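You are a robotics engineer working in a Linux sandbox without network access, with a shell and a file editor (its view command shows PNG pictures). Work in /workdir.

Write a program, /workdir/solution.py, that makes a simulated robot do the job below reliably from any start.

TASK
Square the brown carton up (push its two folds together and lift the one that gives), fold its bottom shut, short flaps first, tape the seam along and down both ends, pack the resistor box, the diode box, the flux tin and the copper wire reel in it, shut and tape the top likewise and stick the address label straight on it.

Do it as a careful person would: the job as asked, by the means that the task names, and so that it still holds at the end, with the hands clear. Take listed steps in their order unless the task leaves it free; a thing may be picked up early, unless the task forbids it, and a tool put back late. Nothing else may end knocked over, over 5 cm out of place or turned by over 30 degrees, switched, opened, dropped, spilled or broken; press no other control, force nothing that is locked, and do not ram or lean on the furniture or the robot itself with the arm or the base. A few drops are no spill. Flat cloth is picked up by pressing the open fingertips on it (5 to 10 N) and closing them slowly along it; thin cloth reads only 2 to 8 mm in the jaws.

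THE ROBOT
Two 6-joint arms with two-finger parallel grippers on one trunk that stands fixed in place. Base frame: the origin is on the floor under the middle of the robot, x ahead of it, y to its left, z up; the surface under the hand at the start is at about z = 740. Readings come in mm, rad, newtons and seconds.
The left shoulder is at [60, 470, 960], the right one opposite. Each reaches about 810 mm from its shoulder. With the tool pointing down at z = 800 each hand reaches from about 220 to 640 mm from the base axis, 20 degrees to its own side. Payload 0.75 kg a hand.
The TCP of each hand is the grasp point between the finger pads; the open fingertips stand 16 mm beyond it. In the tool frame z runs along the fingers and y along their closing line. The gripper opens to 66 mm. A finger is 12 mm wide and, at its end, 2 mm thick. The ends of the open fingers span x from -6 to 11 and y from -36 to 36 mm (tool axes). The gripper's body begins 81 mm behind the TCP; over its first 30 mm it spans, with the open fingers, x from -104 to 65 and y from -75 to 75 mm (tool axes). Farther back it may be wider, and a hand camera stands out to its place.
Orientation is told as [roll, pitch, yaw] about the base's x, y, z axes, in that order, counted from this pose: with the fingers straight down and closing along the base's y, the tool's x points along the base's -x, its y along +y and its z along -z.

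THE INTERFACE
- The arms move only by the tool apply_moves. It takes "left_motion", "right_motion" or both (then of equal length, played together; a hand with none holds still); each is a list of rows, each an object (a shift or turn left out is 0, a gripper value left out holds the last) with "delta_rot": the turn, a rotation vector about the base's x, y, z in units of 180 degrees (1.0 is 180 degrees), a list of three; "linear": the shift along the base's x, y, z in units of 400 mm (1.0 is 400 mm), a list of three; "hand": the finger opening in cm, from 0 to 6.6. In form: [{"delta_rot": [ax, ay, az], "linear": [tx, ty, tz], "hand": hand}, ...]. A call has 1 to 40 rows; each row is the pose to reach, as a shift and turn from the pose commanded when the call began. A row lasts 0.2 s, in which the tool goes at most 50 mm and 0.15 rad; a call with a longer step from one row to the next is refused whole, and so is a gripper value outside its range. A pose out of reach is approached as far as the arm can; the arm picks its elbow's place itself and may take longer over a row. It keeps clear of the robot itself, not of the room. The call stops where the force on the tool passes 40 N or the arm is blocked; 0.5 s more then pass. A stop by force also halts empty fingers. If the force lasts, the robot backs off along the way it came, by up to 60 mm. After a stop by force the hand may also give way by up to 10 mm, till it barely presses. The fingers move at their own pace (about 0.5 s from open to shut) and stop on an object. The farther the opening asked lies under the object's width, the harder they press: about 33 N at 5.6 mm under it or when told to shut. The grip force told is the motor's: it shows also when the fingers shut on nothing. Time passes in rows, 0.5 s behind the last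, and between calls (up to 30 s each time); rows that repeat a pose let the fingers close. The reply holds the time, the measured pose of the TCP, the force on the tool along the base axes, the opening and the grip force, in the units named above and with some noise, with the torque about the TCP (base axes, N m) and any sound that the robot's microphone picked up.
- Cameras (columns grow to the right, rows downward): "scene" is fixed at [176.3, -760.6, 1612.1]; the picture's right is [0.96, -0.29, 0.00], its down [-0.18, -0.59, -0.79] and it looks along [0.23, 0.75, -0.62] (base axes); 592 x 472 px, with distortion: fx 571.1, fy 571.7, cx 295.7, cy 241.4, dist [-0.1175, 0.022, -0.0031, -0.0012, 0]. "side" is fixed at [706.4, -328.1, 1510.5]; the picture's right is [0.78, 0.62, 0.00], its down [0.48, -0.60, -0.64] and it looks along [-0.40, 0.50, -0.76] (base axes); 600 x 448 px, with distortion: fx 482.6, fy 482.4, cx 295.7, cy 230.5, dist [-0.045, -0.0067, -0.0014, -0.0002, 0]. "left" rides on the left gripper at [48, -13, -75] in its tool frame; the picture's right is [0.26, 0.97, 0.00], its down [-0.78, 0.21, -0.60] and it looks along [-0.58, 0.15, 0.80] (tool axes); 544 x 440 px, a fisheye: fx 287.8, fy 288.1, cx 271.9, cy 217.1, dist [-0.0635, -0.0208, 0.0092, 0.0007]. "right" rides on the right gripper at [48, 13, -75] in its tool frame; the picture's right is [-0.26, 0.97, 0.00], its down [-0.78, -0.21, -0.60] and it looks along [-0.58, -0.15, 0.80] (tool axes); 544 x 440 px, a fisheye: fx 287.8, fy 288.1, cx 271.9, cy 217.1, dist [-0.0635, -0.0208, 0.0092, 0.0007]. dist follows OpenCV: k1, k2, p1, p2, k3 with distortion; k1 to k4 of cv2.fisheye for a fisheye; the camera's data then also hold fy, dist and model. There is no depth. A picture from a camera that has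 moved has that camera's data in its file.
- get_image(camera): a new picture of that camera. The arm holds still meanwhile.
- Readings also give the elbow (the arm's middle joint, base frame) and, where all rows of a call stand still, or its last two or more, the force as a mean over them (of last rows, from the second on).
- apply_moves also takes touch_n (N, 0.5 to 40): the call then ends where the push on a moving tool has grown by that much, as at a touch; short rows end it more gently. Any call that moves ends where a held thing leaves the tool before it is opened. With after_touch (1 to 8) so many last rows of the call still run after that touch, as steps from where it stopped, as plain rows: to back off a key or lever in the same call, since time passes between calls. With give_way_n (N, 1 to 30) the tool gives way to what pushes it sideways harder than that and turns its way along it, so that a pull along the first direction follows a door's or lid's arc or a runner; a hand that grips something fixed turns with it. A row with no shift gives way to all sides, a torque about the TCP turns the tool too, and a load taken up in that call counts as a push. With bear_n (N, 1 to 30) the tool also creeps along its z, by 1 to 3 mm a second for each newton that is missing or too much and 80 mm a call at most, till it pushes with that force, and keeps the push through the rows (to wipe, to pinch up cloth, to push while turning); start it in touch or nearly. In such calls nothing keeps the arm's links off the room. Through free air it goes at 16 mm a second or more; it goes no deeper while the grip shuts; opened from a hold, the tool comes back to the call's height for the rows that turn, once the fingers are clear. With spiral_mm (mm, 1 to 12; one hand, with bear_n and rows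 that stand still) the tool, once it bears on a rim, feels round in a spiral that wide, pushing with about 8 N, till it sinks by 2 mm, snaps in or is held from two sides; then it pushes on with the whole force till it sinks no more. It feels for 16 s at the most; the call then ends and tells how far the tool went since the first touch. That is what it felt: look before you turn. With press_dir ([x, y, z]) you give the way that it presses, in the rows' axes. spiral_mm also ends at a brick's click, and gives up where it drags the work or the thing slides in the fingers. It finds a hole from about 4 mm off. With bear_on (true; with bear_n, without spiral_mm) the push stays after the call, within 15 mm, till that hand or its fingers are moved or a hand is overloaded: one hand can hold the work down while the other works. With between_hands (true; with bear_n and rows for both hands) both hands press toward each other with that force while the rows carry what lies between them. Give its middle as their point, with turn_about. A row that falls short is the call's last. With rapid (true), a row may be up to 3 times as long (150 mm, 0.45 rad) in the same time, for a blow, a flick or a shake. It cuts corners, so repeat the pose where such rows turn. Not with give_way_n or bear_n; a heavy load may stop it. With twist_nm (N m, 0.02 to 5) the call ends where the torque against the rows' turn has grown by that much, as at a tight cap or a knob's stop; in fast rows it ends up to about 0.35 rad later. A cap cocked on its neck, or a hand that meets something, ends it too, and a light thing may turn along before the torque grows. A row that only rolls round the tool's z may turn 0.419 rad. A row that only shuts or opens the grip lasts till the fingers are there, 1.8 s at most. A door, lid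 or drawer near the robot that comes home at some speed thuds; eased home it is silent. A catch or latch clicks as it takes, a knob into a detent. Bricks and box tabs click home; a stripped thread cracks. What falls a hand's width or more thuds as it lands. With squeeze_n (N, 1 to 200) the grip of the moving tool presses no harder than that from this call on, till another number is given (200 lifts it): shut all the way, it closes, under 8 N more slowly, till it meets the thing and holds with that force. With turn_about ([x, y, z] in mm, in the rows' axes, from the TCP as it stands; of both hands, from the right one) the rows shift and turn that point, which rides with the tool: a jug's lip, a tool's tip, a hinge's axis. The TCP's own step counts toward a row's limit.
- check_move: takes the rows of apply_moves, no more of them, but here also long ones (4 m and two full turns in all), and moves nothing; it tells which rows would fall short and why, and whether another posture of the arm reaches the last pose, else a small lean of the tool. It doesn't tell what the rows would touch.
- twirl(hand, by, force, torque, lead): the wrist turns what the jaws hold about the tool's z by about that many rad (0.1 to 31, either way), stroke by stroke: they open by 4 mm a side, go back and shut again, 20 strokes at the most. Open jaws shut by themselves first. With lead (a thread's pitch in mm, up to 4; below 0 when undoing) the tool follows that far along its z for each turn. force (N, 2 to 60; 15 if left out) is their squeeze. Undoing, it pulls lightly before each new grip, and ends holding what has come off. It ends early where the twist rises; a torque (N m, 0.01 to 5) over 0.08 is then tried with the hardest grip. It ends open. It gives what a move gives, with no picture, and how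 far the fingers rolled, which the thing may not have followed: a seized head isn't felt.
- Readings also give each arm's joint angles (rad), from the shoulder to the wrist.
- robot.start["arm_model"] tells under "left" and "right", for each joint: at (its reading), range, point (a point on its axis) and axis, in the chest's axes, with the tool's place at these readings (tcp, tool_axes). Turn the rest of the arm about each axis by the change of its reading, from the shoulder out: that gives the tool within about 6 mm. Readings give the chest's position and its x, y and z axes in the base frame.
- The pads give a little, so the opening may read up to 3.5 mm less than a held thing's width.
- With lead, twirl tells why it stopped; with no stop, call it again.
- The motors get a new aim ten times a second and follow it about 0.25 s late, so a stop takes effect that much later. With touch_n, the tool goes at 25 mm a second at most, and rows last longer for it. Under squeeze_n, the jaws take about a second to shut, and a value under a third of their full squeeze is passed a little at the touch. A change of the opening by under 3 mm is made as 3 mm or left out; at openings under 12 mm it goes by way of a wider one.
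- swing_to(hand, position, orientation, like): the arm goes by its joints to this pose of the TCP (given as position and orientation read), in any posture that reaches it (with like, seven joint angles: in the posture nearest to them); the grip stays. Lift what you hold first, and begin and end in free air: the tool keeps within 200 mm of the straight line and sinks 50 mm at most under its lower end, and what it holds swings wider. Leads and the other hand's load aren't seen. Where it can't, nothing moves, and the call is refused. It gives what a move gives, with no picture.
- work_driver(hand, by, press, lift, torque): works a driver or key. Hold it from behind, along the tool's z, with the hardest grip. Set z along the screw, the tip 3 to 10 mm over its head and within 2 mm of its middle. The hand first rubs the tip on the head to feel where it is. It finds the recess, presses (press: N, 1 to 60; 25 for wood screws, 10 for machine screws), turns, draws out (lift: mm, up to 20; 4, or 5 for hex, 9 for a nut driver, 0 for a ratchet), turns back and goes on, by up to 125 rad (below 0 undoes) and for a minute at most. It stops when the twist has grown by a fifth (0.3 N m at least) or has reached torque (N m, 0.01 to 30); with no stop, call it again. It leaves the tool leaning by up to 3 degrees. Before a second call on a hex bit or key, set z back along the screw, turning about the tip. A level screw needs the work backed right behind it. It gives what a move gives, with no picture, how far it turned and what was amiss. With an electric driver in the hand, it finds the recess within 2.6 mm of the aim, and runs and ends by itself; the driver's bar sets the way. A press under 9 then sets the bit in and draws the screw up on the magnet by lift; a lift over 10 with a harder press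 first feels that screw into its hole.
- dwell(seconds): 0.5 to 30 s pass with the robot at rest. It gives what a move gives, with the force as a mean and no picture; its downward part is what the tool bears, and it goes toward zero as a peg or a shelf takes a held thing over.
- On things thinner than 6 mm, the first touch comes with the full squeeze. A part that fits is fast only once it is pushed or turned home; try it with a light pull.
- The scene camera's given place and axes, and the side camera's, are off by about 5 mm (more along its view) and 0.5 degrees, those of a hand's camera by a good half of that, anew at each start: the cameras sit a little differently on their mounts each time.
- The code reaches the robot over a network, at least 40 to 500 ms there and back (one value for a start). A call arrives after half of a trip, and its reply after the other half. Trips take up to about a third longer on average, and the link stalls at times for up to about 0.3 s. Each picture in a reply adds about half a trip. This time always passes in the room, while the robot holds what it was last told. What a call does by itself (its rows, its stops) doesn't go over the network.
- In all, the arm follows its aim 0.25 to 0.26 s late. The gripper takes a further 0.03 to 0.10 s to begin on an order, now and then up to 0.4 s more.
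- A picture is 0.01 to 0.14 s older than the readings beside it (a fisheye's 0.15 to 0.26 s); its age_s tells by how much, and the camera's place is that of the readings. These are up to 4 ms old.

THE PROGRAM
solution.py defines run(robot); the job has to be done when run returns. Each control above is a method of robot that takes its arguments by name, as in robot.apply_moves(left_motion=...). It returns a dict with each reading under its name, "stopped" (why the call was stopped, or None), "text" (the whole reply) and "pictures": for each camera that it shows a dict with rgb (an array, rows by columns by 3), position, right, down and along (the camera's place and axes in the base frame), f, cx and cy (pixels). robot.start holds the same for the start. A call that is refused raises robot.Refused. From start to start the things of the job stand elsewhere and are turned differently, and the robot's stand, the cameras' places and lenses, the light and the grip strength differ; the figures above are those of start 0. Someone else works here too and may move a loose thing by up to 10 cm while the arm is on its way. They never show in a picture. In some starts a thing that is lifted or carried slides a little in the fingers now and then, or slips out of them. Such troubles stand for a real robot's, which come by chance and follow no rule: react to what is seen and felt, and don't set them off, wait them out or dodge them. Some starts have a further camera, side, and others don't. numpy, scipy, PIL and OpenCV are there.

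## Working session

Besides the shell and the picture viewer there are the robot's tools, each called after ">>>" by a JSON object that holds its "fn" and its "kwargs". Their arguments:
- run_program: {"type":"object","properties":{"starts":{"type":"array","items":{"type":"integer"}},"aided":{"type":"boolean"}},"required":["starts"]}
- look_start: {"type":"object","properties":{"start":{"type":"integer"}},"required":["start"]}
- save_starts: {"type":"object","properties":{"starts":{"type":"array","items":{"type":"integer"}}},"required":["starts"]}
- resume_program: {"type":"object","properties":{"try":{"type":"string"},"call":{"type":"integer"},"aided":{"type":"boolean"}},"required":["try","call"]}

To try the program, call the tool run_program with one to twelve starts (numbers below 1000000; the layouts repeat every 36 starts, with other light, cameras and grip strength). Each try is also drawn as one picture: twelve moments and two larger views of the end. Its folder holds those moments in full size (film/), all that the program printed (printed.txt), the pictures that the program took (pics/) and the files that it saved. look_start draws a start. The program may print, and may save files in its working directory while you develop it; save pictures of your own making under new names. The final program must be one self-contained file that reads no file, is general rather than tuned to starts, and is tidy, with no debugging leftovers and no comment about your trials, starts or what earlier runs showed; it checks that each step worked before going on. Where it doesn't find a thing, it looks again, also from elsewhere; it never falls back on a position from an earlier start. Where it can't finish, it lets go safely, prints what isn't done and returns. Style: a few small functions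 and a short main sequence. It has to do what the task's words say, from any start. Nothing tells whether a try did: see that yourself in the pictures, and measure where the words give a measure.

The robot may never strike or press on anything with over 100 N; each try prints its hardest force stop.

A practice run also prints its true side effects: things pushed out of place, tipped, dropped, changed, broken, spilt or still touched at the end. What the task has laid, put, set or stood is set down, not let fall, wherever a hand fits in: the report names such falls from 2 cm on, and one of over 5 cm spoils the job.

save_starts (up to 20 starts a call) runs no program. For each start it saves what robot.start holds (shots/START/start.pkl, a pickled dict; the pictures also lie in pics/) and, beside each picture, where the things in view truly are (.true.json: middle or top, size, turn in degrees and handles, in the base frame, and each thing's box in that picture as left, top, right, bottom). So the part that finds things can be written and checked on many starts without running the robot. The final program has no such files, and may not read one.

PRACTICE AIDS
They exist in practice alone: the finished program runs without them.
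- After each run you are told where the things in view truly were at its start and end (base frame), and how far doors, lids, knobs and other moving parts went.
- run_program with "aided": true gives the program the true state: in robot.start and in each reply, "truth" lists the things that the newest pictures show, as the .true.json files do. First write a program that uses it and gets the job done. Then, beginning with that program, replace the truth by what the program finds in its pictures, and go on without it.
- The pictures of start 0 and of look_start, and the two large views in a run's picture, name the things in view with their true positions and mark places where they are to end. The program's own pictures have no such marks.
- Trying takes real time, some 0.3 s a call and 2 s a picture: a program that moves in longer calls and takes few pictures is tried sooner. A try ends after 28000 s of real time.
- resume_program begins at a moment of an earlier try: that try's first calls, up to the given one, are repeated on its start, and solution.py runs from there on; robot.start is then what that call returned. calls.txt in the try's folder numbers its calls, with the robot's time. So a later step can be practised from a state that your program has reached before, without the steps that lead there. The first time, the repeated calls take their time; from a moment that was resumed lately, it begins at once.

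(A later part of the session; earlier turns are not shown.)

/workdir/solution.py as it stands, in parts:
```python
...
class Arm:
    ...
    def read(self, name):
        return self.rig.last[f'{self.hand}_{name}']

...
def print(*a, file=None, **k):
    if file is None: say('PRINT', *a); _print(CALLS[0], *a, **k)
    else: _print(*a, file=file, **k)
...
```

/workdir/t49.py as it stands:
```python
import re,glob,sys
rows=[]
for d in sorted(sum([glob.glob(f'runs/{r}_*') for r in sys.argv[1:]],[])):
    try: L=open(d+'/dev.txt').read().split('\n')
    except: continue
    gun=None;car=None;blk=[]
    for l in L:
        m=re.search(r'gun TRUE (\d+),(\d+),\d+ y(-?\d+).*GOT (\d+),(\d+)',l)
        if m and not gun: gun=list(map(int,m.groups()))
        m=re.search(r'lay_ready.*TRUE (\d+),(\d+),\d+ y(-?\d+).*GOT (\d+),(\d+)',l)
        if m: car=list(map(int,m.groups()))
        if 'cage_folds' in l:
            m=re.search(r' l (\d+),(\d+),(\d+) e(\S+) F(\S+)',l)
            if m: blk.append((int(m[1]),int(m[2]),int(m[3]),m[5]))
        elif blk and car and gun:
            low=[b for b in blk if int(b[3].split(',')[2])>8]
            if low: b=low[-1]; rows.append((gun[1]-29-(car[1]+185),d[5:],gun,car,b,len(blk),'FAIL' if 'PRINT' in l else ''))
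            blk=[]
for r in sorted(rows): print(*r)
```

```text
truly, at the end (base frame, mm): brown carton middle [425.0, 114.0, 792.0], turned -147.0 degrees; address label middle [398.0, 149.0, 845.0], turned -56.0 degrees; green banana plug middle [348.0, -175.0, 746.0], turned 90.0 degrees; brown carton back top flap middle [357.0, 207.0, 843.0], turned to 90.1 degrees (shut 90.0, open 0.0); red banana plug middle [410.0, -177.0, 746.0], turned 90.0 degrees; brown carton left top flap middle [443.0, 216.0, 834.0], turned to 98.3 degrees (shut 90.0, open 0.0); black banana plug middle [379.0, -142.0, 746.0], turned 90.0 degrees; brown carton back wall middle [336.0, 239.0, 792.0], turned to 92.6 degrees (shut 90.0, open 0.0); blue banana plug middle [441.0, -139.0, 746.0], turned 90.0 degrees; yellow banana plug middle [472.0, -173.0, 746.0], turned 90.0 degrees; brown carton left wall middle [474.0, 238.0, 792.0], turned to 87.4 degrees (shut 90.0, open 0.0); brown carton front top flap middle [404.0, 146.0, 843.0], turned to 90.6 degrees (shut 90.0, open 0.0); brown carton right top flap middle [318.0, 138.0, 834.0], turned to 97.7 degrees (shut 90.0, open 0.0); red tape gun middle [488.0, 589.0, 769.0], turned 0.0 degrees; brown carton right wall middle [287.0, 116.0, 792.0], turned to 87.4 degrees (shut 90.0, open 0.0)
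truly, parts that move: brown carton left bottom flap turns from 90 (shut) to 0 (open) degrees: 0 at the start, 0 to 169.8 on the way, 89.7 at the end; brown carton front bottom flap turns from 90 (shut) to 0 (open) degrees: 0 at the start, -1.5 to 90.6 on the way, 90 at the end; brown carton left wall turns from 90 (shut) to 0 (open) degrees: 2 at the start, 2 to 135 on the way, 87.4 at the end; brown carton back bottom flap turns from 90 (shut) to 0 (open) degrees: 0 at the start, -7.2 to 90.6 on the way, 90 at the end; brown carton left top flap turns from 90 (shut) to 0 (open) degrees: 0 at the start, -8.1 to 165 on the way, 98.3 at the end; brown carton back wall turns from 90 (shut) to 0 (open) degrees: 178 at the start, 45 to 178 on the way, 92.6 at the end; brown carton front top flap turns from 90 (shut) to 0 (open) degrees: 0 at the start, -93.2 to 90.6 on the way, 90.6 at the end; brown carton back top flap turns from 90 (shut) to 0 (open) degrees: 0 at the start, -98.5 to 90.6 on the way, 90.1 at the end
386 rips [3, 1, 3, 5, 2, 2]
416 bare []
779 rips [3, 1, 1, 2, 5, 2, 3]
807 bare []
841 DONE t1766

start 3013: the program ran to its end; ended at 1676 s after 809 calls; force stops 0; side effects: none; picture: runs/121_start3013/film.png
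truly, at the start (base frame, mm): resistor box middle [315.0, 19.0, 755.0], turned -76.0 degrees; brown carton inside top [373.0, 317.0, 818.0], turned -59.0 degrees; diode box middle [421.0, 21.0, 754.0], turned 30.0 degrees; flux tin middle [412.0, -70.0, 753.0], turned -144.0 degrees; copper wire reel middle [297.0, -85.0, 756.0], turned 110.0 degrees; address label middle [561.0, 2.0, 815.0], turned -98.0 degrees; brown carton left wall middle [393.0, 371.0, 748.0], turned to 2.0 degrees (shut 90.0, open 0.0); brown carton left bottom flap middle [320.0, 326.0, 748.0], turned to 0.0 degrees (shut 90.0, open 0.0); brown carton left top flap middle [465.0, 415.0, 748.0], turned to 0.0 degrees (shut 90.0, open 0.0); brown carton front bottom flap middle [335.0, 294.0, 742.0], turned to 0.0 degrees (shut 90.0, open 0.0); brown carton front top flap middle [487.0, 387.0, 742.0], turned to 0.0 degrees (shut 90.0, open 0.0); blue banana plug middle [391.0, -189.0, 746.0], turned 90.0 degrees; black banana plug middle [329.0, -192.0, 746.0], turned 90.0 degrees; brown carton right bottom flap middle [435.0, 138.0, 744.0], turned to -0.0 degrees (shut 90.0, open 0.0); brown carton back bottom flap middle [413.0, 166.0, 751.0], turned to 0.0 degrees (shut 90.0, open 0.0); red banana plug middle [360.0, -227.0, 746.0], turned 90.0 degrees
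truly, at the end (base frame, mm): brown carton middle [427.0, 119.0, 792.0], turned -146.0 degrees; address label middle [401.0, 151.0, 845.0], turned -56.0 degrees; green banana plug middle [298.0, -225.0, 746.0], turned 90.0 degrees; red banana plug middle [360.0, -227.0, 746.0], turned 90.0 degrees; black banana plug middle [329.0, -192.0, 746.0], turned 90.0 degrees; brown carton back top flap middle [357.0, 212.0, 843.0], turned to 90.3 degrees (shut 90.0, open 0.0); blue banana plug middle [391.0, -189.0, 746.0], turned 90.0 degrees; yellow banana plug middle [422.0, -223.0, 746.0], turned 90.0 degrees; brown carton left top flap middle [444.0, 221.0, 834.0], turned to 97.3 degrees (shut 90.0, open 0.0); brown carton back wall middle [336.0, 243.0, 792.0], turned to 92.6 degrees (shut 90.0, open 0.0); red tape gun middle [463.0, 547.0, 769.0], turned -3.0 degrees; brown carton left wall middle [474.0, 244.0, 792.0], turned to 87.4 degrees (shut 90.0, open 0.0); brown carton front top flap middle [406.0, 151.0, 843.0], turned to 90.5 degrees (shut 90.0, open 0.0); brown carton right top flap middle [319.0, 141.0, 834.0], turned to 98.3 degrees (shut 90.0, open 0.0); brown carton right wall middle [289.0, 119.0, 792.0], turned to 87.4 degrees (shut 90.0, open 0.0); wiring chart middle [687.0, -390.0, 894.0], turned -90.0 degrees
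truly, parts that move: brown carton left wall turns from 90 (shut) to 0 (open) degrees: 2 at the start, 2 to 135 on the way, 87.4 at the end; brown carton left bottom flap turns from 90 (shut) to 0 (open) degrees: 0 at the start, 0 to 165.8 on the way, 89.7 at the end; brown carton left top flap turns from 90 (shut) to 0 (open) degrees: 0 at the start, -10.1 to 163.3 on the way, 97.3 at the end; brown carton front bottom flap turns from 90 (shut) to 0 (open) degrees: 0 at the start, -1.5 to 90.5 on the way, 90 at the end; brown carton front top flap turns from 90 (shut) to 0 (open) degrees: 0 at the start, -94.9 to 90.5 on the way, 90.5 at the end; brown carton right bottom flap turns from 90 (shut) to 0 (open) degrees: -0 at the start, -0 to 169 on the way, 89.7 at the end; brown carton back bottom flap turns from 90 (shut) to 0 (open) degrees: 0 at the start, -8.2 to 90.6 on the way, 90 at the end; brown carton right wall turns from 90 (shut) to 0 (open) degrees: 2 at the start, 2 to 135 on the way, 87.4 at the end
351 rips [3, 1, 2, 5, 2, 2]
379 bare []
751 rips [3, 1, 1, 3, 4, 2, 3]
778 bare []
809 DONE t1676

start 3014: the program ran to its end; ended at 1586 s after 792 calls; force stops 0; side effects: none; picture: runs/121_start3014/film.png
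truly, at the start (base frame, mm): resistor box middle [296.0, 47.0, 755.0], turned -65.0 degrees; brown carton inside top [386.0, 372.0, 818.0], turned -86.0 degrees; diode box middle [401.0, 43.0, 754.0], turned 1.0 degrees; flux tin middle [446.0, -40.0, 753.0], turned 83.0 degrees; copper wire reel middle [353.0, -50.0, 756.0], turned 106.0 degrees; address label middle [530.0, -24.0, 815.0], turned -89.0 degrees; brown carton left bottom flap middle [344.0, 405.0, 748.0], turned to 0.0 degrees (shut 90.0, open 0.0); brown carton left wall middle [428.0, 410.0, 748.0], turned to 2.0 degrees (shut 90.0, open 0.0); brown carton front bottom flap middle [342.0, 369.0, 742.0], turned to 0.0 degrees (shut 90.0, open 0.0); red tape gun middle [461.0, 586.0, 769.0], turned -1.0 degrees; brown carton left top flap middle [513.0, 416.0, 748.0], turned to 0.0 degrees (shut 90.0, open 0.0); black banana plug middle [329.0, -142.0, 746.0], turned 90.0 degrees; blue banana plug middle [391.0, -139.0, 746.0], turned 90.0 degrees; green banana plug middle [298.0, -175.0, 746.0], turned 90.0 degrees; red banana plug middle [360.0, -177.0, 746.0], turned 90.0 degrees; brown carton back bottom flap middle [352.0, 220.0, 751.0], turned to 0.0 degrees (shut 90.0, open 0.0)
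truly, at the end (base frame, mm): brown carton middle [419.0, 120.0, 792.0], turned -147.0 degrees; address label middle [392.0, 153.0, 845.0], turned -58.0 degrees; green banana plug middle [298.0, -175.0, 746.0], turned 90.0 degrees; brown carton back top flap middle [350.0, 213.0, 843.0], turned to 90.2 degrees (shut 90.0, open 0.0); red banana plug middle [360.0, -177.0, 746.0], turned 90.0 degrees; black banana plug middle [329.0, -142.0, 746.0], turned 90.0 degrees; brown carton left top flap middle [437.0, 222.0, 833.0], turned to 99.9 degrees (shut 90.0, open 0.0); brown carton back wall middle [329.0, 245.0, 792.0], turned to 92.6 degrees (shut 90.0, open 0.0); yellow banana plug middle [422.0, -173.0, 746.0], turned 90.0 degrees; blue banana plug middle [391.0, -139.0, 746.0], turned 90.0 degrees; brown carton left wall middle [467.0, 244.0, 792.0], turned to 87.4 degrees (shut 90.0, open 0.0); brown carton front top flap middle [398.0, 152.0, 843.0], turned to 90.6 degrees (shut 90.0, open 0.0); brown carton right top flap middle [311.0, 143.0, 833.0], turned to 99.0 degrees (shut 90.0, open 0.0); red tape gun middle [463.0, 585.0, 769.0], turned -2.0 degrees; brown carton right wall middle [280.0, 121.0, 792.0], turned to 87.4 degrees (shut 90.0, open 0.0); wiring chart middle [687.0, -340.0, 894.0], turned -90.0 degrees
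truly, parts that move: brown carton left bottom flap turns from 90 (shut) to 0 (open) degrees: 0 at the start, 0 to 166.5 on the way, 89.7 at the end; brown carton left wall turns from 90 (shut) to 0 (open) degrees: 2 at the start, 2 to 135 on the way, 87.4 at the end; brown carton front bottom flap turns from 90 (shut) to 0 (open) degrees: 0 at the start, -1.5 to 90.6 on the way, 90 at the end; brown carton left top flap turns from 90 (shut) to 0 (open) degrees: 0 at the start, -9.2 to 168.7 on the way, 99.9 at the end; brown carton back bottom flap turns from 90 (shut) to 0 (open) degrees: 0 at the start, -8.1 to 90.6 on the way, 90 at the end; brown carton right bottom flap turns from 90 (shut) to 0 (open) degrees: -0 at the start, -0 to 165.5 on the way, 89.7 at the end; brown carton right wall turns from 90 (shut) to 0 (open) degrees: 2 at the start, 2 to 135 on the way, 87.4 at the end; brown carton back wall turns from 90 (shut) to 0 (open) degrees: 178 at the start, 45 to 178 on the way, 92.6 at the end
351 rips [2, 4, 1, 1, 1, 4, 2, 2]
378 bare []
731 rips [3, 1, 1, 2, 4, 1, 1, 3, 1]
760 bare []
792 DONE t1585

start 3015: the program ran to its end; ended at 2031 s after 881 calls; force stops 0; side effects: none; picture: runs/121_start3015/film.png
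truly, at the start (base frame, mm): resistor box middle [334.0, 86.0, 755.0], turned -73.0 degrees; brown carton inside top [495.0, 320.0, 818.0], turned -85.0 degrees; diode box middle [425.0, 27.0, 754.0], turned -120.0 degrees; flux tin middle [442.0, -86.0, 753.0], turned 62.0 degrees; copper wire reel middle [322.0, -113.0, 756.0], turned -93.0 degrees; address label middle [555.0, -63.0, 815.0], turned -88.0 degrees; brown carton left bottom flap middle [452.0, 352.0, 748.0], turned to 0.0 degrees (shut 90.0, open 0.0); red tape gun middle [436.0, 543.0, 769.0], turned -3.0 degrees; brown carton front bottom flap middle [451.0, 316.0, 742.0], turned to 0.0 degrees (shut 90.0, open 0.0); brown carton left wall middle [537.0, 360.0, 748.0], turned to 2.0 degrees (shut 90.0, open 0.0); black banana plug middle [329.0, -191.0, 746.0], turned 90.0 degrees; blue banana plug middle [391.0, -188.0, 746.0], turned 90.0 degrees; red banana plug middle [360.0, -226.0, 746.0], turned 90.0 degrees; green banana plug middle [298.0, -224.0, 746.0], turned 90.0 degrees; yellow banana plug middle [422.0, -222.0, 746.0], turned 90.0 degrees; label feeder middle [581.0, -62.0, 777.0], turned -88.0 degrees
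truly, at the end (base frame, mm): brown carton middle [427.0, 122.0, 792.0], turned -146.0 degrees; address label middle [401.0, 155.0, 845.0], turned -57.0 degrees; green banana plug middle [298.0, -224.0, 746.0], turned 90.0 degrees; red banana plug middle [360.0, -226.0, 746.0], turned 90.0 degrees; black banana plug middle [329.0, -191.0, 746.0], turned 90.0 degrees; blue banana plug middle [391.0, -188.0, 746.0], turned 90.0 degrees; brown carton back top flap middle [358.0, 215.0, 843.0], turned to 90.3 degrees (shut 90.0, open 0.0); yellow banana plug middle [422.0, -222.0, 746.0], turned 90.0 degrees; brown carton left top flap middle [445.0, 224.0, 833.0], turned to 98.5 degrees (shut 90.0, open 0.0); brown carton back wall middle [337.0, 246.0, 792.0], turned to 92.5 degrees (shut 90.0, open 0.0); red tape gun middle [441.0, 542.0, 769.0], turned -4.0 degrees; brown carton front top flap middle [406.0, 154.0, 843.0], turned to 90.5 degrees (shut 90.0, open 0.0); brown carton left wall middle [475.0, 246.0, 792.0], turned to 87.5 degrees (shut 90.0, open 0.0); brown carton right top flap middle [320.0, 145.0, 834.0], turned to 98.1 degrees (shut 90.0, open 0.0); brown carton right wall middle [289.0, 122.0, 792.0], turned to 87.5 degrees (shut 90.0, open 0.0); wiring chart middle [688.0, -390.0, 894.0], turned -90.0 degrees
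truly, parts that move: brown carton left bottom flap turns from 90 (shut) to 0 (open) degrees: 0 at the start, 0 to 170.6 on the way, 89.7 at the end; brown carton front bottom flap turns from 90 (shut) to 0 (open) degrees: 0 at the start, -1.5 to 90.6 on the way, 90 at the end; brown carton left wall turns from 90 (shut) to 0 (open) degrees: 2 at the start, 2 to 135 on the way, 87.5 at the end; brown carton right bottom flap turns from 90 (shut) to 0 (open) degrees: -0 at the start, -0 to 166.5 on the way, 89.7 at the end; brown carton back bottom flap turns from 90 (shut) to 0 (open) degrees: 0 at the start, -7.5 to 90.6 on the way, 90 at the end; brown carton right wall turns from 90 (shut) to 0 (open) degrees: 2 at the start, 2 to 135 on the way, 87.5 at the end; brown carton back wall turns from 90 (shut) to 0 (open) degrees: 178 at the start, 45 to 178 on the way, 92.5 at the end; brown carton left top flap turns from 90 (shut) to 0 (open) degrees: 0 at the start, -5.6 to 171 on the way, 98.5 at the end
319 tape the seam: stopped in row 18 (left hand): the held thing left the tool; the commanded pose is now the measured one
341 bare [ 0  1  2  3  4  5  6  8 13 14 15 16 17 18]
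414 rips [3, 1, 2, 5, 2, 2]
443 bare []
595 pack the goods: it is not in the fingers
820 rips [3, 1, 1, 2, 5, 2, 3, 1]
848 bare []
881 DONE t2031

start 3016: the program ran to its end; ended at 1812 s after 840 calls; force stops 0; side effects: none; picture: runs/121_start3016/film.png
truly, at the start (base frame, mm): brown carton middle [500.0, 309.0, 742.0], turned -114.0 degrees; resistor box middle [319.0, -6.0, 755.0], turned -98.0 degrees; brown carton inside top [459.0, 326.0, 818.0], turned -114.0 degrees; diode box middle [448.0, 4.0, 754.0], turned -107.0 degrees; flux tin middle [433.0, -108.0, 753.0], turned 84.0 degrees; copper wire reel middle [314.0, -115.0, 756.0], turned -93.0 degrees; address label middle [549.0, -24.0, 815.0], turned -100.0 degrees; brown carton front bottom flap middle [418.0, 344.0, 742.0], turned to 0.0 degrees (shut 90.0, open 0.0); brown carton left bottom flap middle [436.0, 375.0, 748.0], turned to 0.0 degrees (shut 90.0, open 0.0); brown carton back bottom flap middle [358.0, 207.0, 751.0], turned to 0.0 degrees (shut 90.0, open 0.0); brown carton left wall middle [514.0, 341.0, 748.0], turned to 2.0 degrees (shut 90.0, open 0.0); brown carton right bottom flap middle [348.0, 173.0, 744.0], turned to -0.0 degrees (shut 90.0, open 0.0); brown carton back wall middle [440.0, 171.0, 751.0], turned to 178.0 degrees (shut 90.0, open 0.0); brown carton right wall middle [426.0, 139.0, 744.0], turned to 2.0 degrees (shut 90.0, open 0.0); red tape gun middle [451.0, 541.0, 769.0], turned -1.0 degrees; black banana plug middle [329.0, -192.0, 746.0], turned 90.0 degrees
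truly, at the end (base frame, mm): brown carton middle [418.0, 126.0, 792.0], turned -145.0 degrees; address label middle [390.0, 160.0, 845.0], turned -56.0 degrees; green banana plug middle [298.0, -225.0, 746.0], turned 90.0 degrees; red banana plug middle [360.0, -227.0, 746.0], turned 90.0 degrees; black banana plug middle [329.0, -192.0, 746.0], turned 90.0 degrees; blue banana plug middle [391.0, -189.0, 746.0], turned 90.0 degrees; yellow banana plug middle [422.0, -223.0, 746.0], turned 90.0 degrees; brown carton back top flap middle [347.0, 218.0, 843.0], turned to 90.1 degrees (shut 90.0, open 0.0); brown carton left top flap middle [433.0, 228.0, 835.0], turned to 96.4 degrees (shut 90.0, open 0.0); brown carton back wall middle [325.0, 249.0, 792.0], turned to 92.5 degrees (shut 90.0, open 0.0); red tape gun middle [448.0, 542.0, 769.0], turned -1.0 degrees; brown carton left wall middle [463.0, 251.0, 792.0], turned to 87.5 degrees (shut 90.0, open 0.0); brown carton front top flap middle [396.0, 158.0, 843.0], turned to 90.5 degrees (shut 90.0, open 0.0); brown carton right top flap middle [310.0, 147.0, 834.0], turned to 97.0 degrees (shut 90.0, open 0.0); wiring chart middle [687.0, -390.0, 894.0], turned -90.0 degrees; brown carton right wall middle [279.0, 124.0, 792.0], turned to 87.5 degrees (shut 90.0, open 0.0)
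truly, parts that move: brown carton front bottom flap turns from 90 (shut) to 0 (open) degrees: 0 at the start, -3.1 to 90.4 on the way, 90 at the end; brown carton left bottom flap turns from 90 (shut) to 0 (open) degrees: 0 at the start, 0 to 163.2 on the way, 89.7 at the end; brown carton back bottom flap turns from 90 (shut) to 0 (open) degrees: 0 at the start, -7.3 to 90.6 on the way, 90 at the end; brown carton left wall turns from 90 (shut) to 0 (open) degrees: 2 at the start, 2 to 135 on the way, 87.5 at the end; brown carton right bottom flap turns from 90 (shut) to 0 (open) degrees: -0 at the start, -0 to 165.9 on the way, 89.7 at the end; brown carton back wall turns from 90 (shut) to 0 (open) degrees: 178 at the start, 45 to 178 on the way, 92.5 at the end; brown carton right wall turns from 90 (shut) to 0 (open) degrees: 2 at the start, 2 to 135 on the way, 87.5 at the end; brown carton back top flap turns from 90 (shut) to 0 (open) degrees: 0 at the start, -96.6 to 90.5 on the way, 90.1 at the end
381 rips [3, 1, 3, 5, 2, 2]
410 bare []
783 rips [4, 1, 1, 5, 2, 3, 1]
811 bare []
840 DONE t1811

start 3017: the program ran to its end; ended at 1635 s after 815 calls; force stops 0; side effects: none; picture: runs/121_start3017/film.png
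truly, at the start (base frame, mm): resistor box middle [361.0, 56.0, 755.0], turned -94.0 degrees; brown carton inside top [401.0, 371.0, 818.0], turned -95.0 degrees; diode box middle [473.0, 37.0, 754.0], turned 172.0 degrees; flux tin middle [427.0, -40.0, 753.0], turned -179.0 degrees; copper wire reel middle [340.0, -59.0, 756.0], turned 142.0 degrees; address label middle [586.0, 70.0, 815.0], turned -88.0 degrees; black banana plug middle [379.0, -142.0, 746.0], turned 90.0 degrees; blue banana plug middle [441.0, -139.0, 746.0], turned 90.0 degrees; green banana plug middle [348.0, -175.0, 746.0], turned 90.0 degrees; brown carton left bottom flap middle [364.0, 409.0, 748.0], turned to 0.0 degrees (shut 90.0, open 0.0); red banana plug middle [410.0, -177.0, 746.0], turned 90.0 degrees; brown carton right bottom flap middle [344.0, 190.0, 744.0], turned to -0.0 degrees (shut 90.0, open 0.0); brown carton left wall middle [449.0, 401.0, 748.0], turned to 2.0 degrees (shut 90.0, open 0.0); brown carton right wall middle [428.0, 182.0, 744.0], turned to 2.0 degrees (shut 90.0, open 0.0); brown carton front bottom flap middle [357.0, 375.0, 742.0], turned to 0.0 degrees (shut 90.0, open 0.0); yellow banana plug middle [472.0, -173.0, 746.0], turned 90.0 degrees
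truly, at the end (base frame, mm): brown carton middle [419.0, 126.0, 792.0], turned -146.0 degrees; address label middle [393.0, 160.0, 845.0], turned -57.0 degrees; green banana plug middle [348.0, -175.0, 746.0], turned 90.0 degrees; brown carton back top flap middle [350.0, 219.0, 843.0], turned to 90.2 degrees (shut 90.0, open 0.0); red banana plug middle [410.0, -177.0, 746.0], turned 90.0 degrees; black banana plug middle [379.0, -142.0, 746.0], turned 90.0 degrees; brown carton left top flap middle [436.0, 228.0, 834.0], turned to 97.2 degrees (shut 90.0, open 0.0); brown carton back wall middle [329.0, 251.0, 792.0], turned to 92.6 degrees (shut 90.0, open 0.0); blue banana plug middle [441.0, -139.0, 746.0], turned 90.0 degrees; yellow banana plug middle [472.0, -173.0, 746.0], turned 90.0 degrees; brown carton front top flap middle [398.0, 158.0, 843.0], turned to 90.5 degrees (shut 90.0, open 0.0); brown carton left wall middle [467.0, 250.0, 792.0], turned to 87.4 degrees (shut 90.0, open 0.0); brown carton right top flap middle [311.0, 149.0, 835.0], turned to 96.6 degrees (shut 90.0, open 0.0); red tape gun middle [497.0, 599.0, 769.0], turned 0.0 degrees; brown carton right wall middle [281.0, 127.0, 792.0], turned to 87.4 degrees (shut 90.0, open 0.0)
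truly, parts that move: brown carton left bottom flap turns from 90 (shut) to 0 (open) degrees: 0 at the start, 0 to 166.2 on the way, 89.7 at the end; brown carton right bottom flap turns from 90 (shut) to 0 (open) degrees: -0 at the start, -0 to 164.6 on the way, 89.7 at the end; brown carton left wall turns from 90 (shut) to 0 (open) degrees: 2 at the start, 2 to 135 on the way, 87.4 at the end; brown carton right wall turns from 90 (shut) to 0 (open) degrees: 2 at the start, 2 to 135 on the way, 87.4 at the end; brown carton front bottom flap turns from 90 (shut) to 0 (open) degrees: 0 at the start, -1.5 to 90.6 on the way, 90 at the end; brown carton back bottom flap turns from 90 (shut) to 0 (open) degrees: 0 at the start, -8.4 to 90.6 on the way, 90 at the end; brown carton back wall turns from 90 (shut) to 0 (open) degrees: 178 at the start, 45 to 178 on the way, 92.6 at the end; brown carton back top flap turns from 90 (shut) to 0 (open) degrees: 0 at the start, -96.9 to 90.5 on the way, 90.2 at the end
339 rips [4, 1, 2, 5, 2, 3]
367 bare []
753 rips [5, 1, 2, 5, 1, 4, 1]
781 bare []
815 DONE t1635

start 3018: the program ran to its end; ended at 1748 s after 783 calls; force stops 0; side effects: none; picture: runs/121_start3018/film.png
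truly, at the start (base frame, mm): resistor box middle [329.0, 52.0, 755.0], turned -59.0 degrees; brown carton inside top [404.0, 347.0, 818.0], turned -80.0 degrees; diode box middle [458.0, 30.0, 754.0], turned -137.0 degrees; flux tin middle [467.0, -88.0, 753.0], turned -10.0 degrees; copper wire reel middle [306.0, -117.0, 756.0], turned -105.0 degrees; address label middle [569.0, -45.0, 815.0], turned -95.0 degrees; brown carton right bottom flap middle [395.0, 158.0, 744.0], turned to -0.0 degrees (shut 90.0, open 0.0); brown carton back bottom flap middle [385.0, 192.0, 751.0], turned to 0.0 degrees (shut 90.0, open 0.0); black banana plug middle [329.0, -192.0, 746.0], turned 90.0 degrees; blue banana plug middle [391.0, -189.0, 746.0], turned 90.0 degrees; brown carton right wall middle [479.0, 172.0, 744.0], turned to 2.0 degrees (shut 90.0, open 0.0); brown carton left bottom flap middle [358.0, 375.0, 748.0], turned to 0.0 degrees (shut 90.0, open 0.0); brown carton front bottom flap middle [360.0, 339.0, 742.0], turned to 0.0 degrees (shut 90.0, open 0.0); green banana plug middle [298.0, -225.0, 746.0], turned 90.0 degrees; brown carton back wall middle [473.0, 206.0, 751.0], turned to 178.0 degrees (shut 90.0, open 0.0); red banana plug middle [360.0, -227.0, 746.0], turned 90.0 degrees
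truly, at the end (base frame, mm): brown carton middle [424.0, 123.0, 792.0], turned -146.0 degrees; address label middle [397.0, 157.0, 845.0], turned -56.0 degrees; green banana plug middle [298.0, -225.0, 746.0], turned 90.0 degrees; red banana plug middle [360.0, -227.0, 746.0], turned 90.0 degrees; black banana plug middle [329.0, -192.0, 746.0], turned 90.0 degrees; blue banana plug middle [391.0, -189.0, 746.0], turned 90.0 degrees; brown carton back top flap middle [355.0, 215.0, 843.0], turned to 90.1 degrees (shut 90.0, open 0.0); yellow banana plug middle [422.0, -223.0, 746.0], turned 90.0 degrees; brown carton left top flap middle [441.0, 224.0, 835.0], turned to 96.3 degrees (shut 90.0, open 0.0); brown carton back wall middle [334.0, 247.0, 792.0], turned to 92.5 degrees (shut 90.0, open 0.0); red tape gun middle [429.0, 551.0, 769.0], turned -1.0 degrees; brown carton left wall middle [472.0, 247.0, 792.0], turned to 87.5 degrees (shut 90.0, open 0.0); brown carton front top flap middle [403.0, 154.0, 843.0], turned to 90.5 degrees (shut 90.0, open 0.0); brown carton right top flap middle [317.0, 145.0, 836.0], turned to 94.6 degrees (shut 90.0, open 0.0); brown carton right wall middle [286.0, 123.0, 792.0], turned to 87.5 degrees (shut 90.0, open 0.0); wiring chart middle [687.0, -390.0, 894.0], turned -90.0 degrees
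truly, parts that move: brown carton right bottom flap turns from 90 (shut) to 0 (open) degrees: -0 at the start, -0 to 162.4 on the way, 89.7 at the end; brown carton back bottom flap turns from 90 (shut) to 0 (open) degrees: 0 at the start, -6.8 to 90.5 on the way, 90 at the end; brown carton right wall turns from 90 (shut) to 0 (open) degrees: 2 at the start, 2 to 135 on the way, 87.5 at the end; brown carton left bottom flap turns from 90 (shut) to 0 (open) degrees: 0 at the start, 0 to 163.9 on the way, 89.7 at the end; brown carton front bottom flap turns from 90 (shut) to 0 (open) degrees: 0 at the start, -1.5 to 90.5 on the way, 90 at the end; brown carton back wall turns from 90 (shut) to 0 (open) degrees: 178 at the start, 45 to 178 on the way, 92.5 at the end; brown carton left wall turns from 90 (shut) to 0 (open) degrees: 2 at the start, 2 to 135 on the way, 87.5 at the end; brown carton right top flap turns from 90 (shut) to 0 (open) degrees: -0 at the start, -0 to 162.7 on the way, 94.6 at the end
334 rips [1, 6, 1, 2, 5, 1, 3]
362 bare []
721 rips [4, 1, 2, 5, 2, 3, 1]
750 bare []
783 DONE t1747
```

```bash
cd /workdir; python3 t49.py 121 | cut -c1-120 | head -5; cat src/p2_camera.py src/p3_find.py | head -160; python3 mk.py final; wc solution.py; grep -n -i "truth\|open(\|pickle\|debug\|start [0-9]\|trial run\|import " solution.py; python3 - <<'EOF'
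import ast,re
s=open('/workdir/solution.py').read(); t=ast.parse(s)
names=[n.name for n in ast.walk(t) if isinstance(n,(ast.FunctionDef,ast.ClassDef))]+[x.id for n in t.body if isinstance(n,ast.Assign) for tg in n.targets for x in ast.walk(tg) if isinstance(x,ast.Name)]
print('unused:',[n for n in set(names) if len(re.findall(r'\b'+n+r'\b',s))<2])
EOF
```

```text
65 121_start3016 [451, 541, -1, 457, 536] [365, 262, 1, 369, 259] (374, 461, 739, '-6,1,11') 8 
66 121_start3013 [462, 549, -3, 457, 551] [367, 269, -1, 363, 269] (370, 461, 742, '-7,20,11') 8 
66 121_start3018 [431, 553, -2, 419, 555] [369, 273, -1, 364, 275] (371, 476, 740, '-4,2,11') 9 
67 121_start2019 [457, 560, 0, 455, 563] [367, 279, -1, 363, 283] (368, 483, 744, '-6,1,19') 10 
67 121_start3009 [459, 541, 0, 452, 541] [366, 260, -4, 361, 261] (377, 462, 741, '0,3,11') 12 


# ---------------------------------------------------------------- the hand cameras

class View:
    """A picture of a hand's camera, with the place that it was truly taken from."""

    def __init__(self, hand, q, picture):
        self.hand, self.q, self.rgb = hand, q, picture['rgb']
        self.focal, self.centre = vec(picture['f'], picture['fy']), vec(picture['cx'], picture['cy'])
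        self.lens = vec(*picture['dist'])
        axes = Rotation.from_matrix(np.transpose([picture[k] for k in ('right', 'down', 'along')]))
        p, R = forward(hand, q)
        self.on_tool = R.T @ (picture['position'] - p), R.T @ axes.as_matrix()

    def correct(self, offsets, mount):
        p, R = self.tool = forward(self.hand, self.q + offsets)
        self.p = p + R @ (self.on_tool[0] + mount[:3])
        self.R = R @ cv2.Rodrigues(mount[3:])[0] @ self.on_tool[1]
        return self

    def pixels(self, points):
        c = (points - self.p) @ self.R
        out = np.hypot(c[..., 0], c[..., 1]) + 1e-9
        angle = np.minimum(np.arctan2(out, c[..., 2]), 1.4)
        bent = angle * np.polyval([*self.lens[::-1], 1], angle * angle)
        return c[..., :2] * (bent / out)[..., None] * self.focal + self.centre

    def rays(self, pixels):
        """Unit directions in the camera's axes."""
        flat = cv2.fisheye.undistortPoints(((pixels - self.centre) / self.focal)[None], np.eye(3), self.lens)[0]
        rays = np.c_[flat, np.ones(len(flat))]
        return rays / norm(rays)[:, None]


def photograph(arm):
    arm.rig.wait(0.5)
    arm.rig.call('get_image', camera=arm.hand)
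    return View(arm.hand, arm.joints(), arm.rig.last['pictures'][arm.hand]).correct(arm.offsets, arm.mount)


def features(view):
    grey = cv2.cvtColor(view.rgb, cv2.COLOR_RGB2GRAY)
    keys, looks = cv2.SIFT_create(contrastThreshold=0.012).detectAndCompute(grey, None)
    uv, size = np.array([k.pt for k in keys]) - 0.25, np.array([k.size for k in keys])
    u, v = uv.round().astype(int).T
    good = (cv2.blur(grey, (5, 5))[v, u] > 0.3 * np.percentile(grey, 80)) & (size < 14)
    good &= norm(uv - view.centre) < 262
    return uv[good], np.sqrt(looks / looks.sum(1, keepdims=True))[good], size[good]


def matches(views):
    """For each spot seen in two views: the views' numbers, its two rays and its weight."""
    found, rows = [features(view) for view in views], []
    for (i, (uv_i, looks_i, size_i)), (j, (uv_j, looks_j, size_j)) in itertools.combinations(enumerate(found), 2):
        unlike = 1 - looks_i @ looks_j.T
        best, (first, second) = unlike.argmin(1), np.sort(unlike, 1)[:, :2].T
        good = (unlike.argmin(0)[best] == np.arange(len(best))) & (first < 0.6 * second)
        a = np.flatnonzero(good & (norm(uv_i - uv_j[best]) > 4))
        if len(a):
            weight = 1 / (1 + len(a) / 60) / (1 + (size_i[a] ** 2 + size_j[best[a]] ** 2) / 64)
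            rows.append((np.full(len(a), i), np.full(len(a), j), views[i].rays(uv_i[a]),
                         views[j].rays(uv_j[best[a]]), weight))
    return [np.concatenate(column) for column in zip(*rows)]


# How far off an arm's joints and its camera's place and axes are expected to be.
ERROR_SCALE = np.r_[np.radians([1.2, 1.2, 1.2, 3, 2, 4]), [2.5] * 3, [0.004] * 3]


def fit_errors(views):
    """The errors of both arms that make the rays to each spot meet, and the share that do."""
    i, j, ray_i, ray_j, weight = matches(views)

    def misses(x):
        errors = dict(zip(HANDS, x.reshape(2, 12) * ERROR_SCALE))
        for view in views:
            view.correct(*np.split(errors[view.hand], 2))
        p, R = np.array([view.p for view in views]), np.array([view.R for view in views])
        a, b, base = np.einsum('nij,nj->ni', R[i], ray_i), np.einsum('nij,nj->ni', R[j], ray_j), p[j] - p[i]
        across, level = np.cross(base, a), (a * b).sum(1)
        depth = (base * (a - level[:, None] * b)).sum(1) / (1 - level ** 2 + 1e-9)
        return (across * b).sum(1) / np.hypot(norm(across), norm(np.cross(base, b))), depth

    x = np.zeros(24)
    for scale in np.r_[np.geomspace(0.06, 0.002, 10), [0.002] * 3]:
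        miss, depth = misses(x)
        J = np.transpose([misses(x + 1e-3 * step)[0] - miss for step in np.eye(24)]) / 1e-3
        w = weight * (depth > 60) * (depth < 1200) * (scale / (scale ** 2 + miss ** 2)) ** 2
        x -= np.linalg.solve(J.T @ (J * w[:, None]) + np.eye(24), J.T @ (w * miss) + x)
    return x.reshape(2, 12) * ERROR_SCALE, (abs(misses(x)[0]) < 0.003).mean()


# Tool poses (x, y, z, heading, tilt, spin) that show the table in many postures of each arm.
CALIBRATION = {
    RIGHT: [(300, -60, 1020, 20, 5, 0), (440, -60, 900, 0, -10, -15), (260, 100, 910, 0, 30, -70),
            (380, -30, 970, 40, 50, -90), (460, -120, 1030, 105, 65, 105), (250, 150, 920, 85, 50, 65),
            (320, -160, 980, 65, 70, 105), (280, 40, 920, 0, 70, 110), (280, -180, 910, 25, 50, 20)],
    LEFT: [(330, 420, 1050, 0, 0, 0), (330, 220, 1050, -20, 5, 0), (520, 430, 990, -130, 35, -105),
           (460, 40, 910, -80, 25, 55), (250, 50, 910, 10, 50, -95), (390, 160, 910, -25, 55, -100),
           (320, 40, 1040, 35, 55, 100), (410, 250, 920, -45, 55, 100), (330, 440, 1010, -50, 55, 100),
           (260, 110, 940, -75, 40, -35), (280, 460, 1130, -15, 45, 110)]}


# ---------------------------------------------------------------- the shapes of the things

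GOODS = {'resistor box': (84, 50, 30), 'diode box': (66, 44, 28), 'flux tin': (51, 51, 26),
         'copper wire reel': (52, 52, 32)}
# For each flap: the outward normal of its wall, and how far out and up its hinge is.
HINGES = {'near': (-X, 110, 47), 'far': (X, 110, 47), 'right': (-Y, 75, 51), 'left': (Y, 75, 51)}
# How the standing carton is turned in each of its other ways to lie.
LIES = {'standing': np.eye(3), 'on end': turn(Y, -90), 'lying': turn(Y, -90) @ turn(Z, -90)}


def carton_at(p, yaw, **shape):
    """The flaps' angles are those at its upper end; closed tells of the other end."""
    return Place(p, yaw, **{'lie': 'standing', 'shear': 90, 'closed': False, **dict.fromkeys(HINGES, 0), **shape})


FLAT_SHAPE = carton_at((0, 0, 0), 0, lie='lying', shear=2).shape


def beside(box, hand):
    """The frame of a square carton that shares the long wall on this side with a sheared one."""
    shear = box.shape['shear']
    return box.shifted(SIDE[hand] * 75 * cos(shear), SIDE[hand] * 75 * (sin(shear) - 1))


def carton_plates(shape):
    """The walls and flaps as blocks (middle, axes, half sizes) in the carton's frame."""
    across, lie, plates = vec(cos(shape['shear']), sin(shape['shear']), 0), LIES[shape['lie']], []
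    for flap, (outward, reach, height) in HINGES.items():
        if outward[0]:
            middle, along, half = outward * reach, across * outward[0], 75
        else:
            middle, along, half = across * reach * outward[1], -X * outward[1], 110
        normal = np.cross(along, Z)
        middle = middle + 2 * normal
        plates.append((middle, np.c_[along, Z, normal], vec(half, height, 2)))
        for end, angle in ((1, shape[flap]), (-1, 90 * shape['closed'])):
            R = turn(along, -end * angle) @ np.c_[along, Z, normal]
            plates.append((middle + end * (height * Z + 38 * R[:, 1]), R, vec(half - 1, 38, 2)))
    return [(lie @ p, lie @ R, half) for p, R, half in plates]


CORNERS = np.array(list(itertools.product((-1, 1), repeat=3)))
EDGES = np.array([pair for pair in itertools.combinations(CORNERS, 2) if norm(pair[0] - pair[1]) == 2])


def edges_of(blocks):
    """The two ends of each edge of the blocks."""
    return np.vstack([p + EDGES * half @ R.T for p, R, half in blocks])


def block_of(thing):
    if 'size' in thing.shape:
        return thing.p, thing.R, vec(*thing.shape['size']) / 2
    corners = edges_of(carton_plates(thing.shape)).reshape(-1, 3)
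    return thing.point(*(corners.max(0) + corners.min(0)) / 2), thing.R, np.ptp(corners, axis=0) / 2

 2058 11697 88334 solution.py
6:import contextlib
7:import itertools
9:import cv2
10:import numpy as np
11:from scipy.spatial.transform import Rotation
unused: []
```

```bash
cd /workdir; ls -la solution.py; md5sum solution.py; wc -l solution.py; grep -n "truth\|open(" solution.py | head
```

```text
-rw-r--r-- 1 agent agent 88334 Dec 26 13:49 solution.py
bc14757fd4b45cc99394244b35a87250  solution.py
2058 solution.py
```

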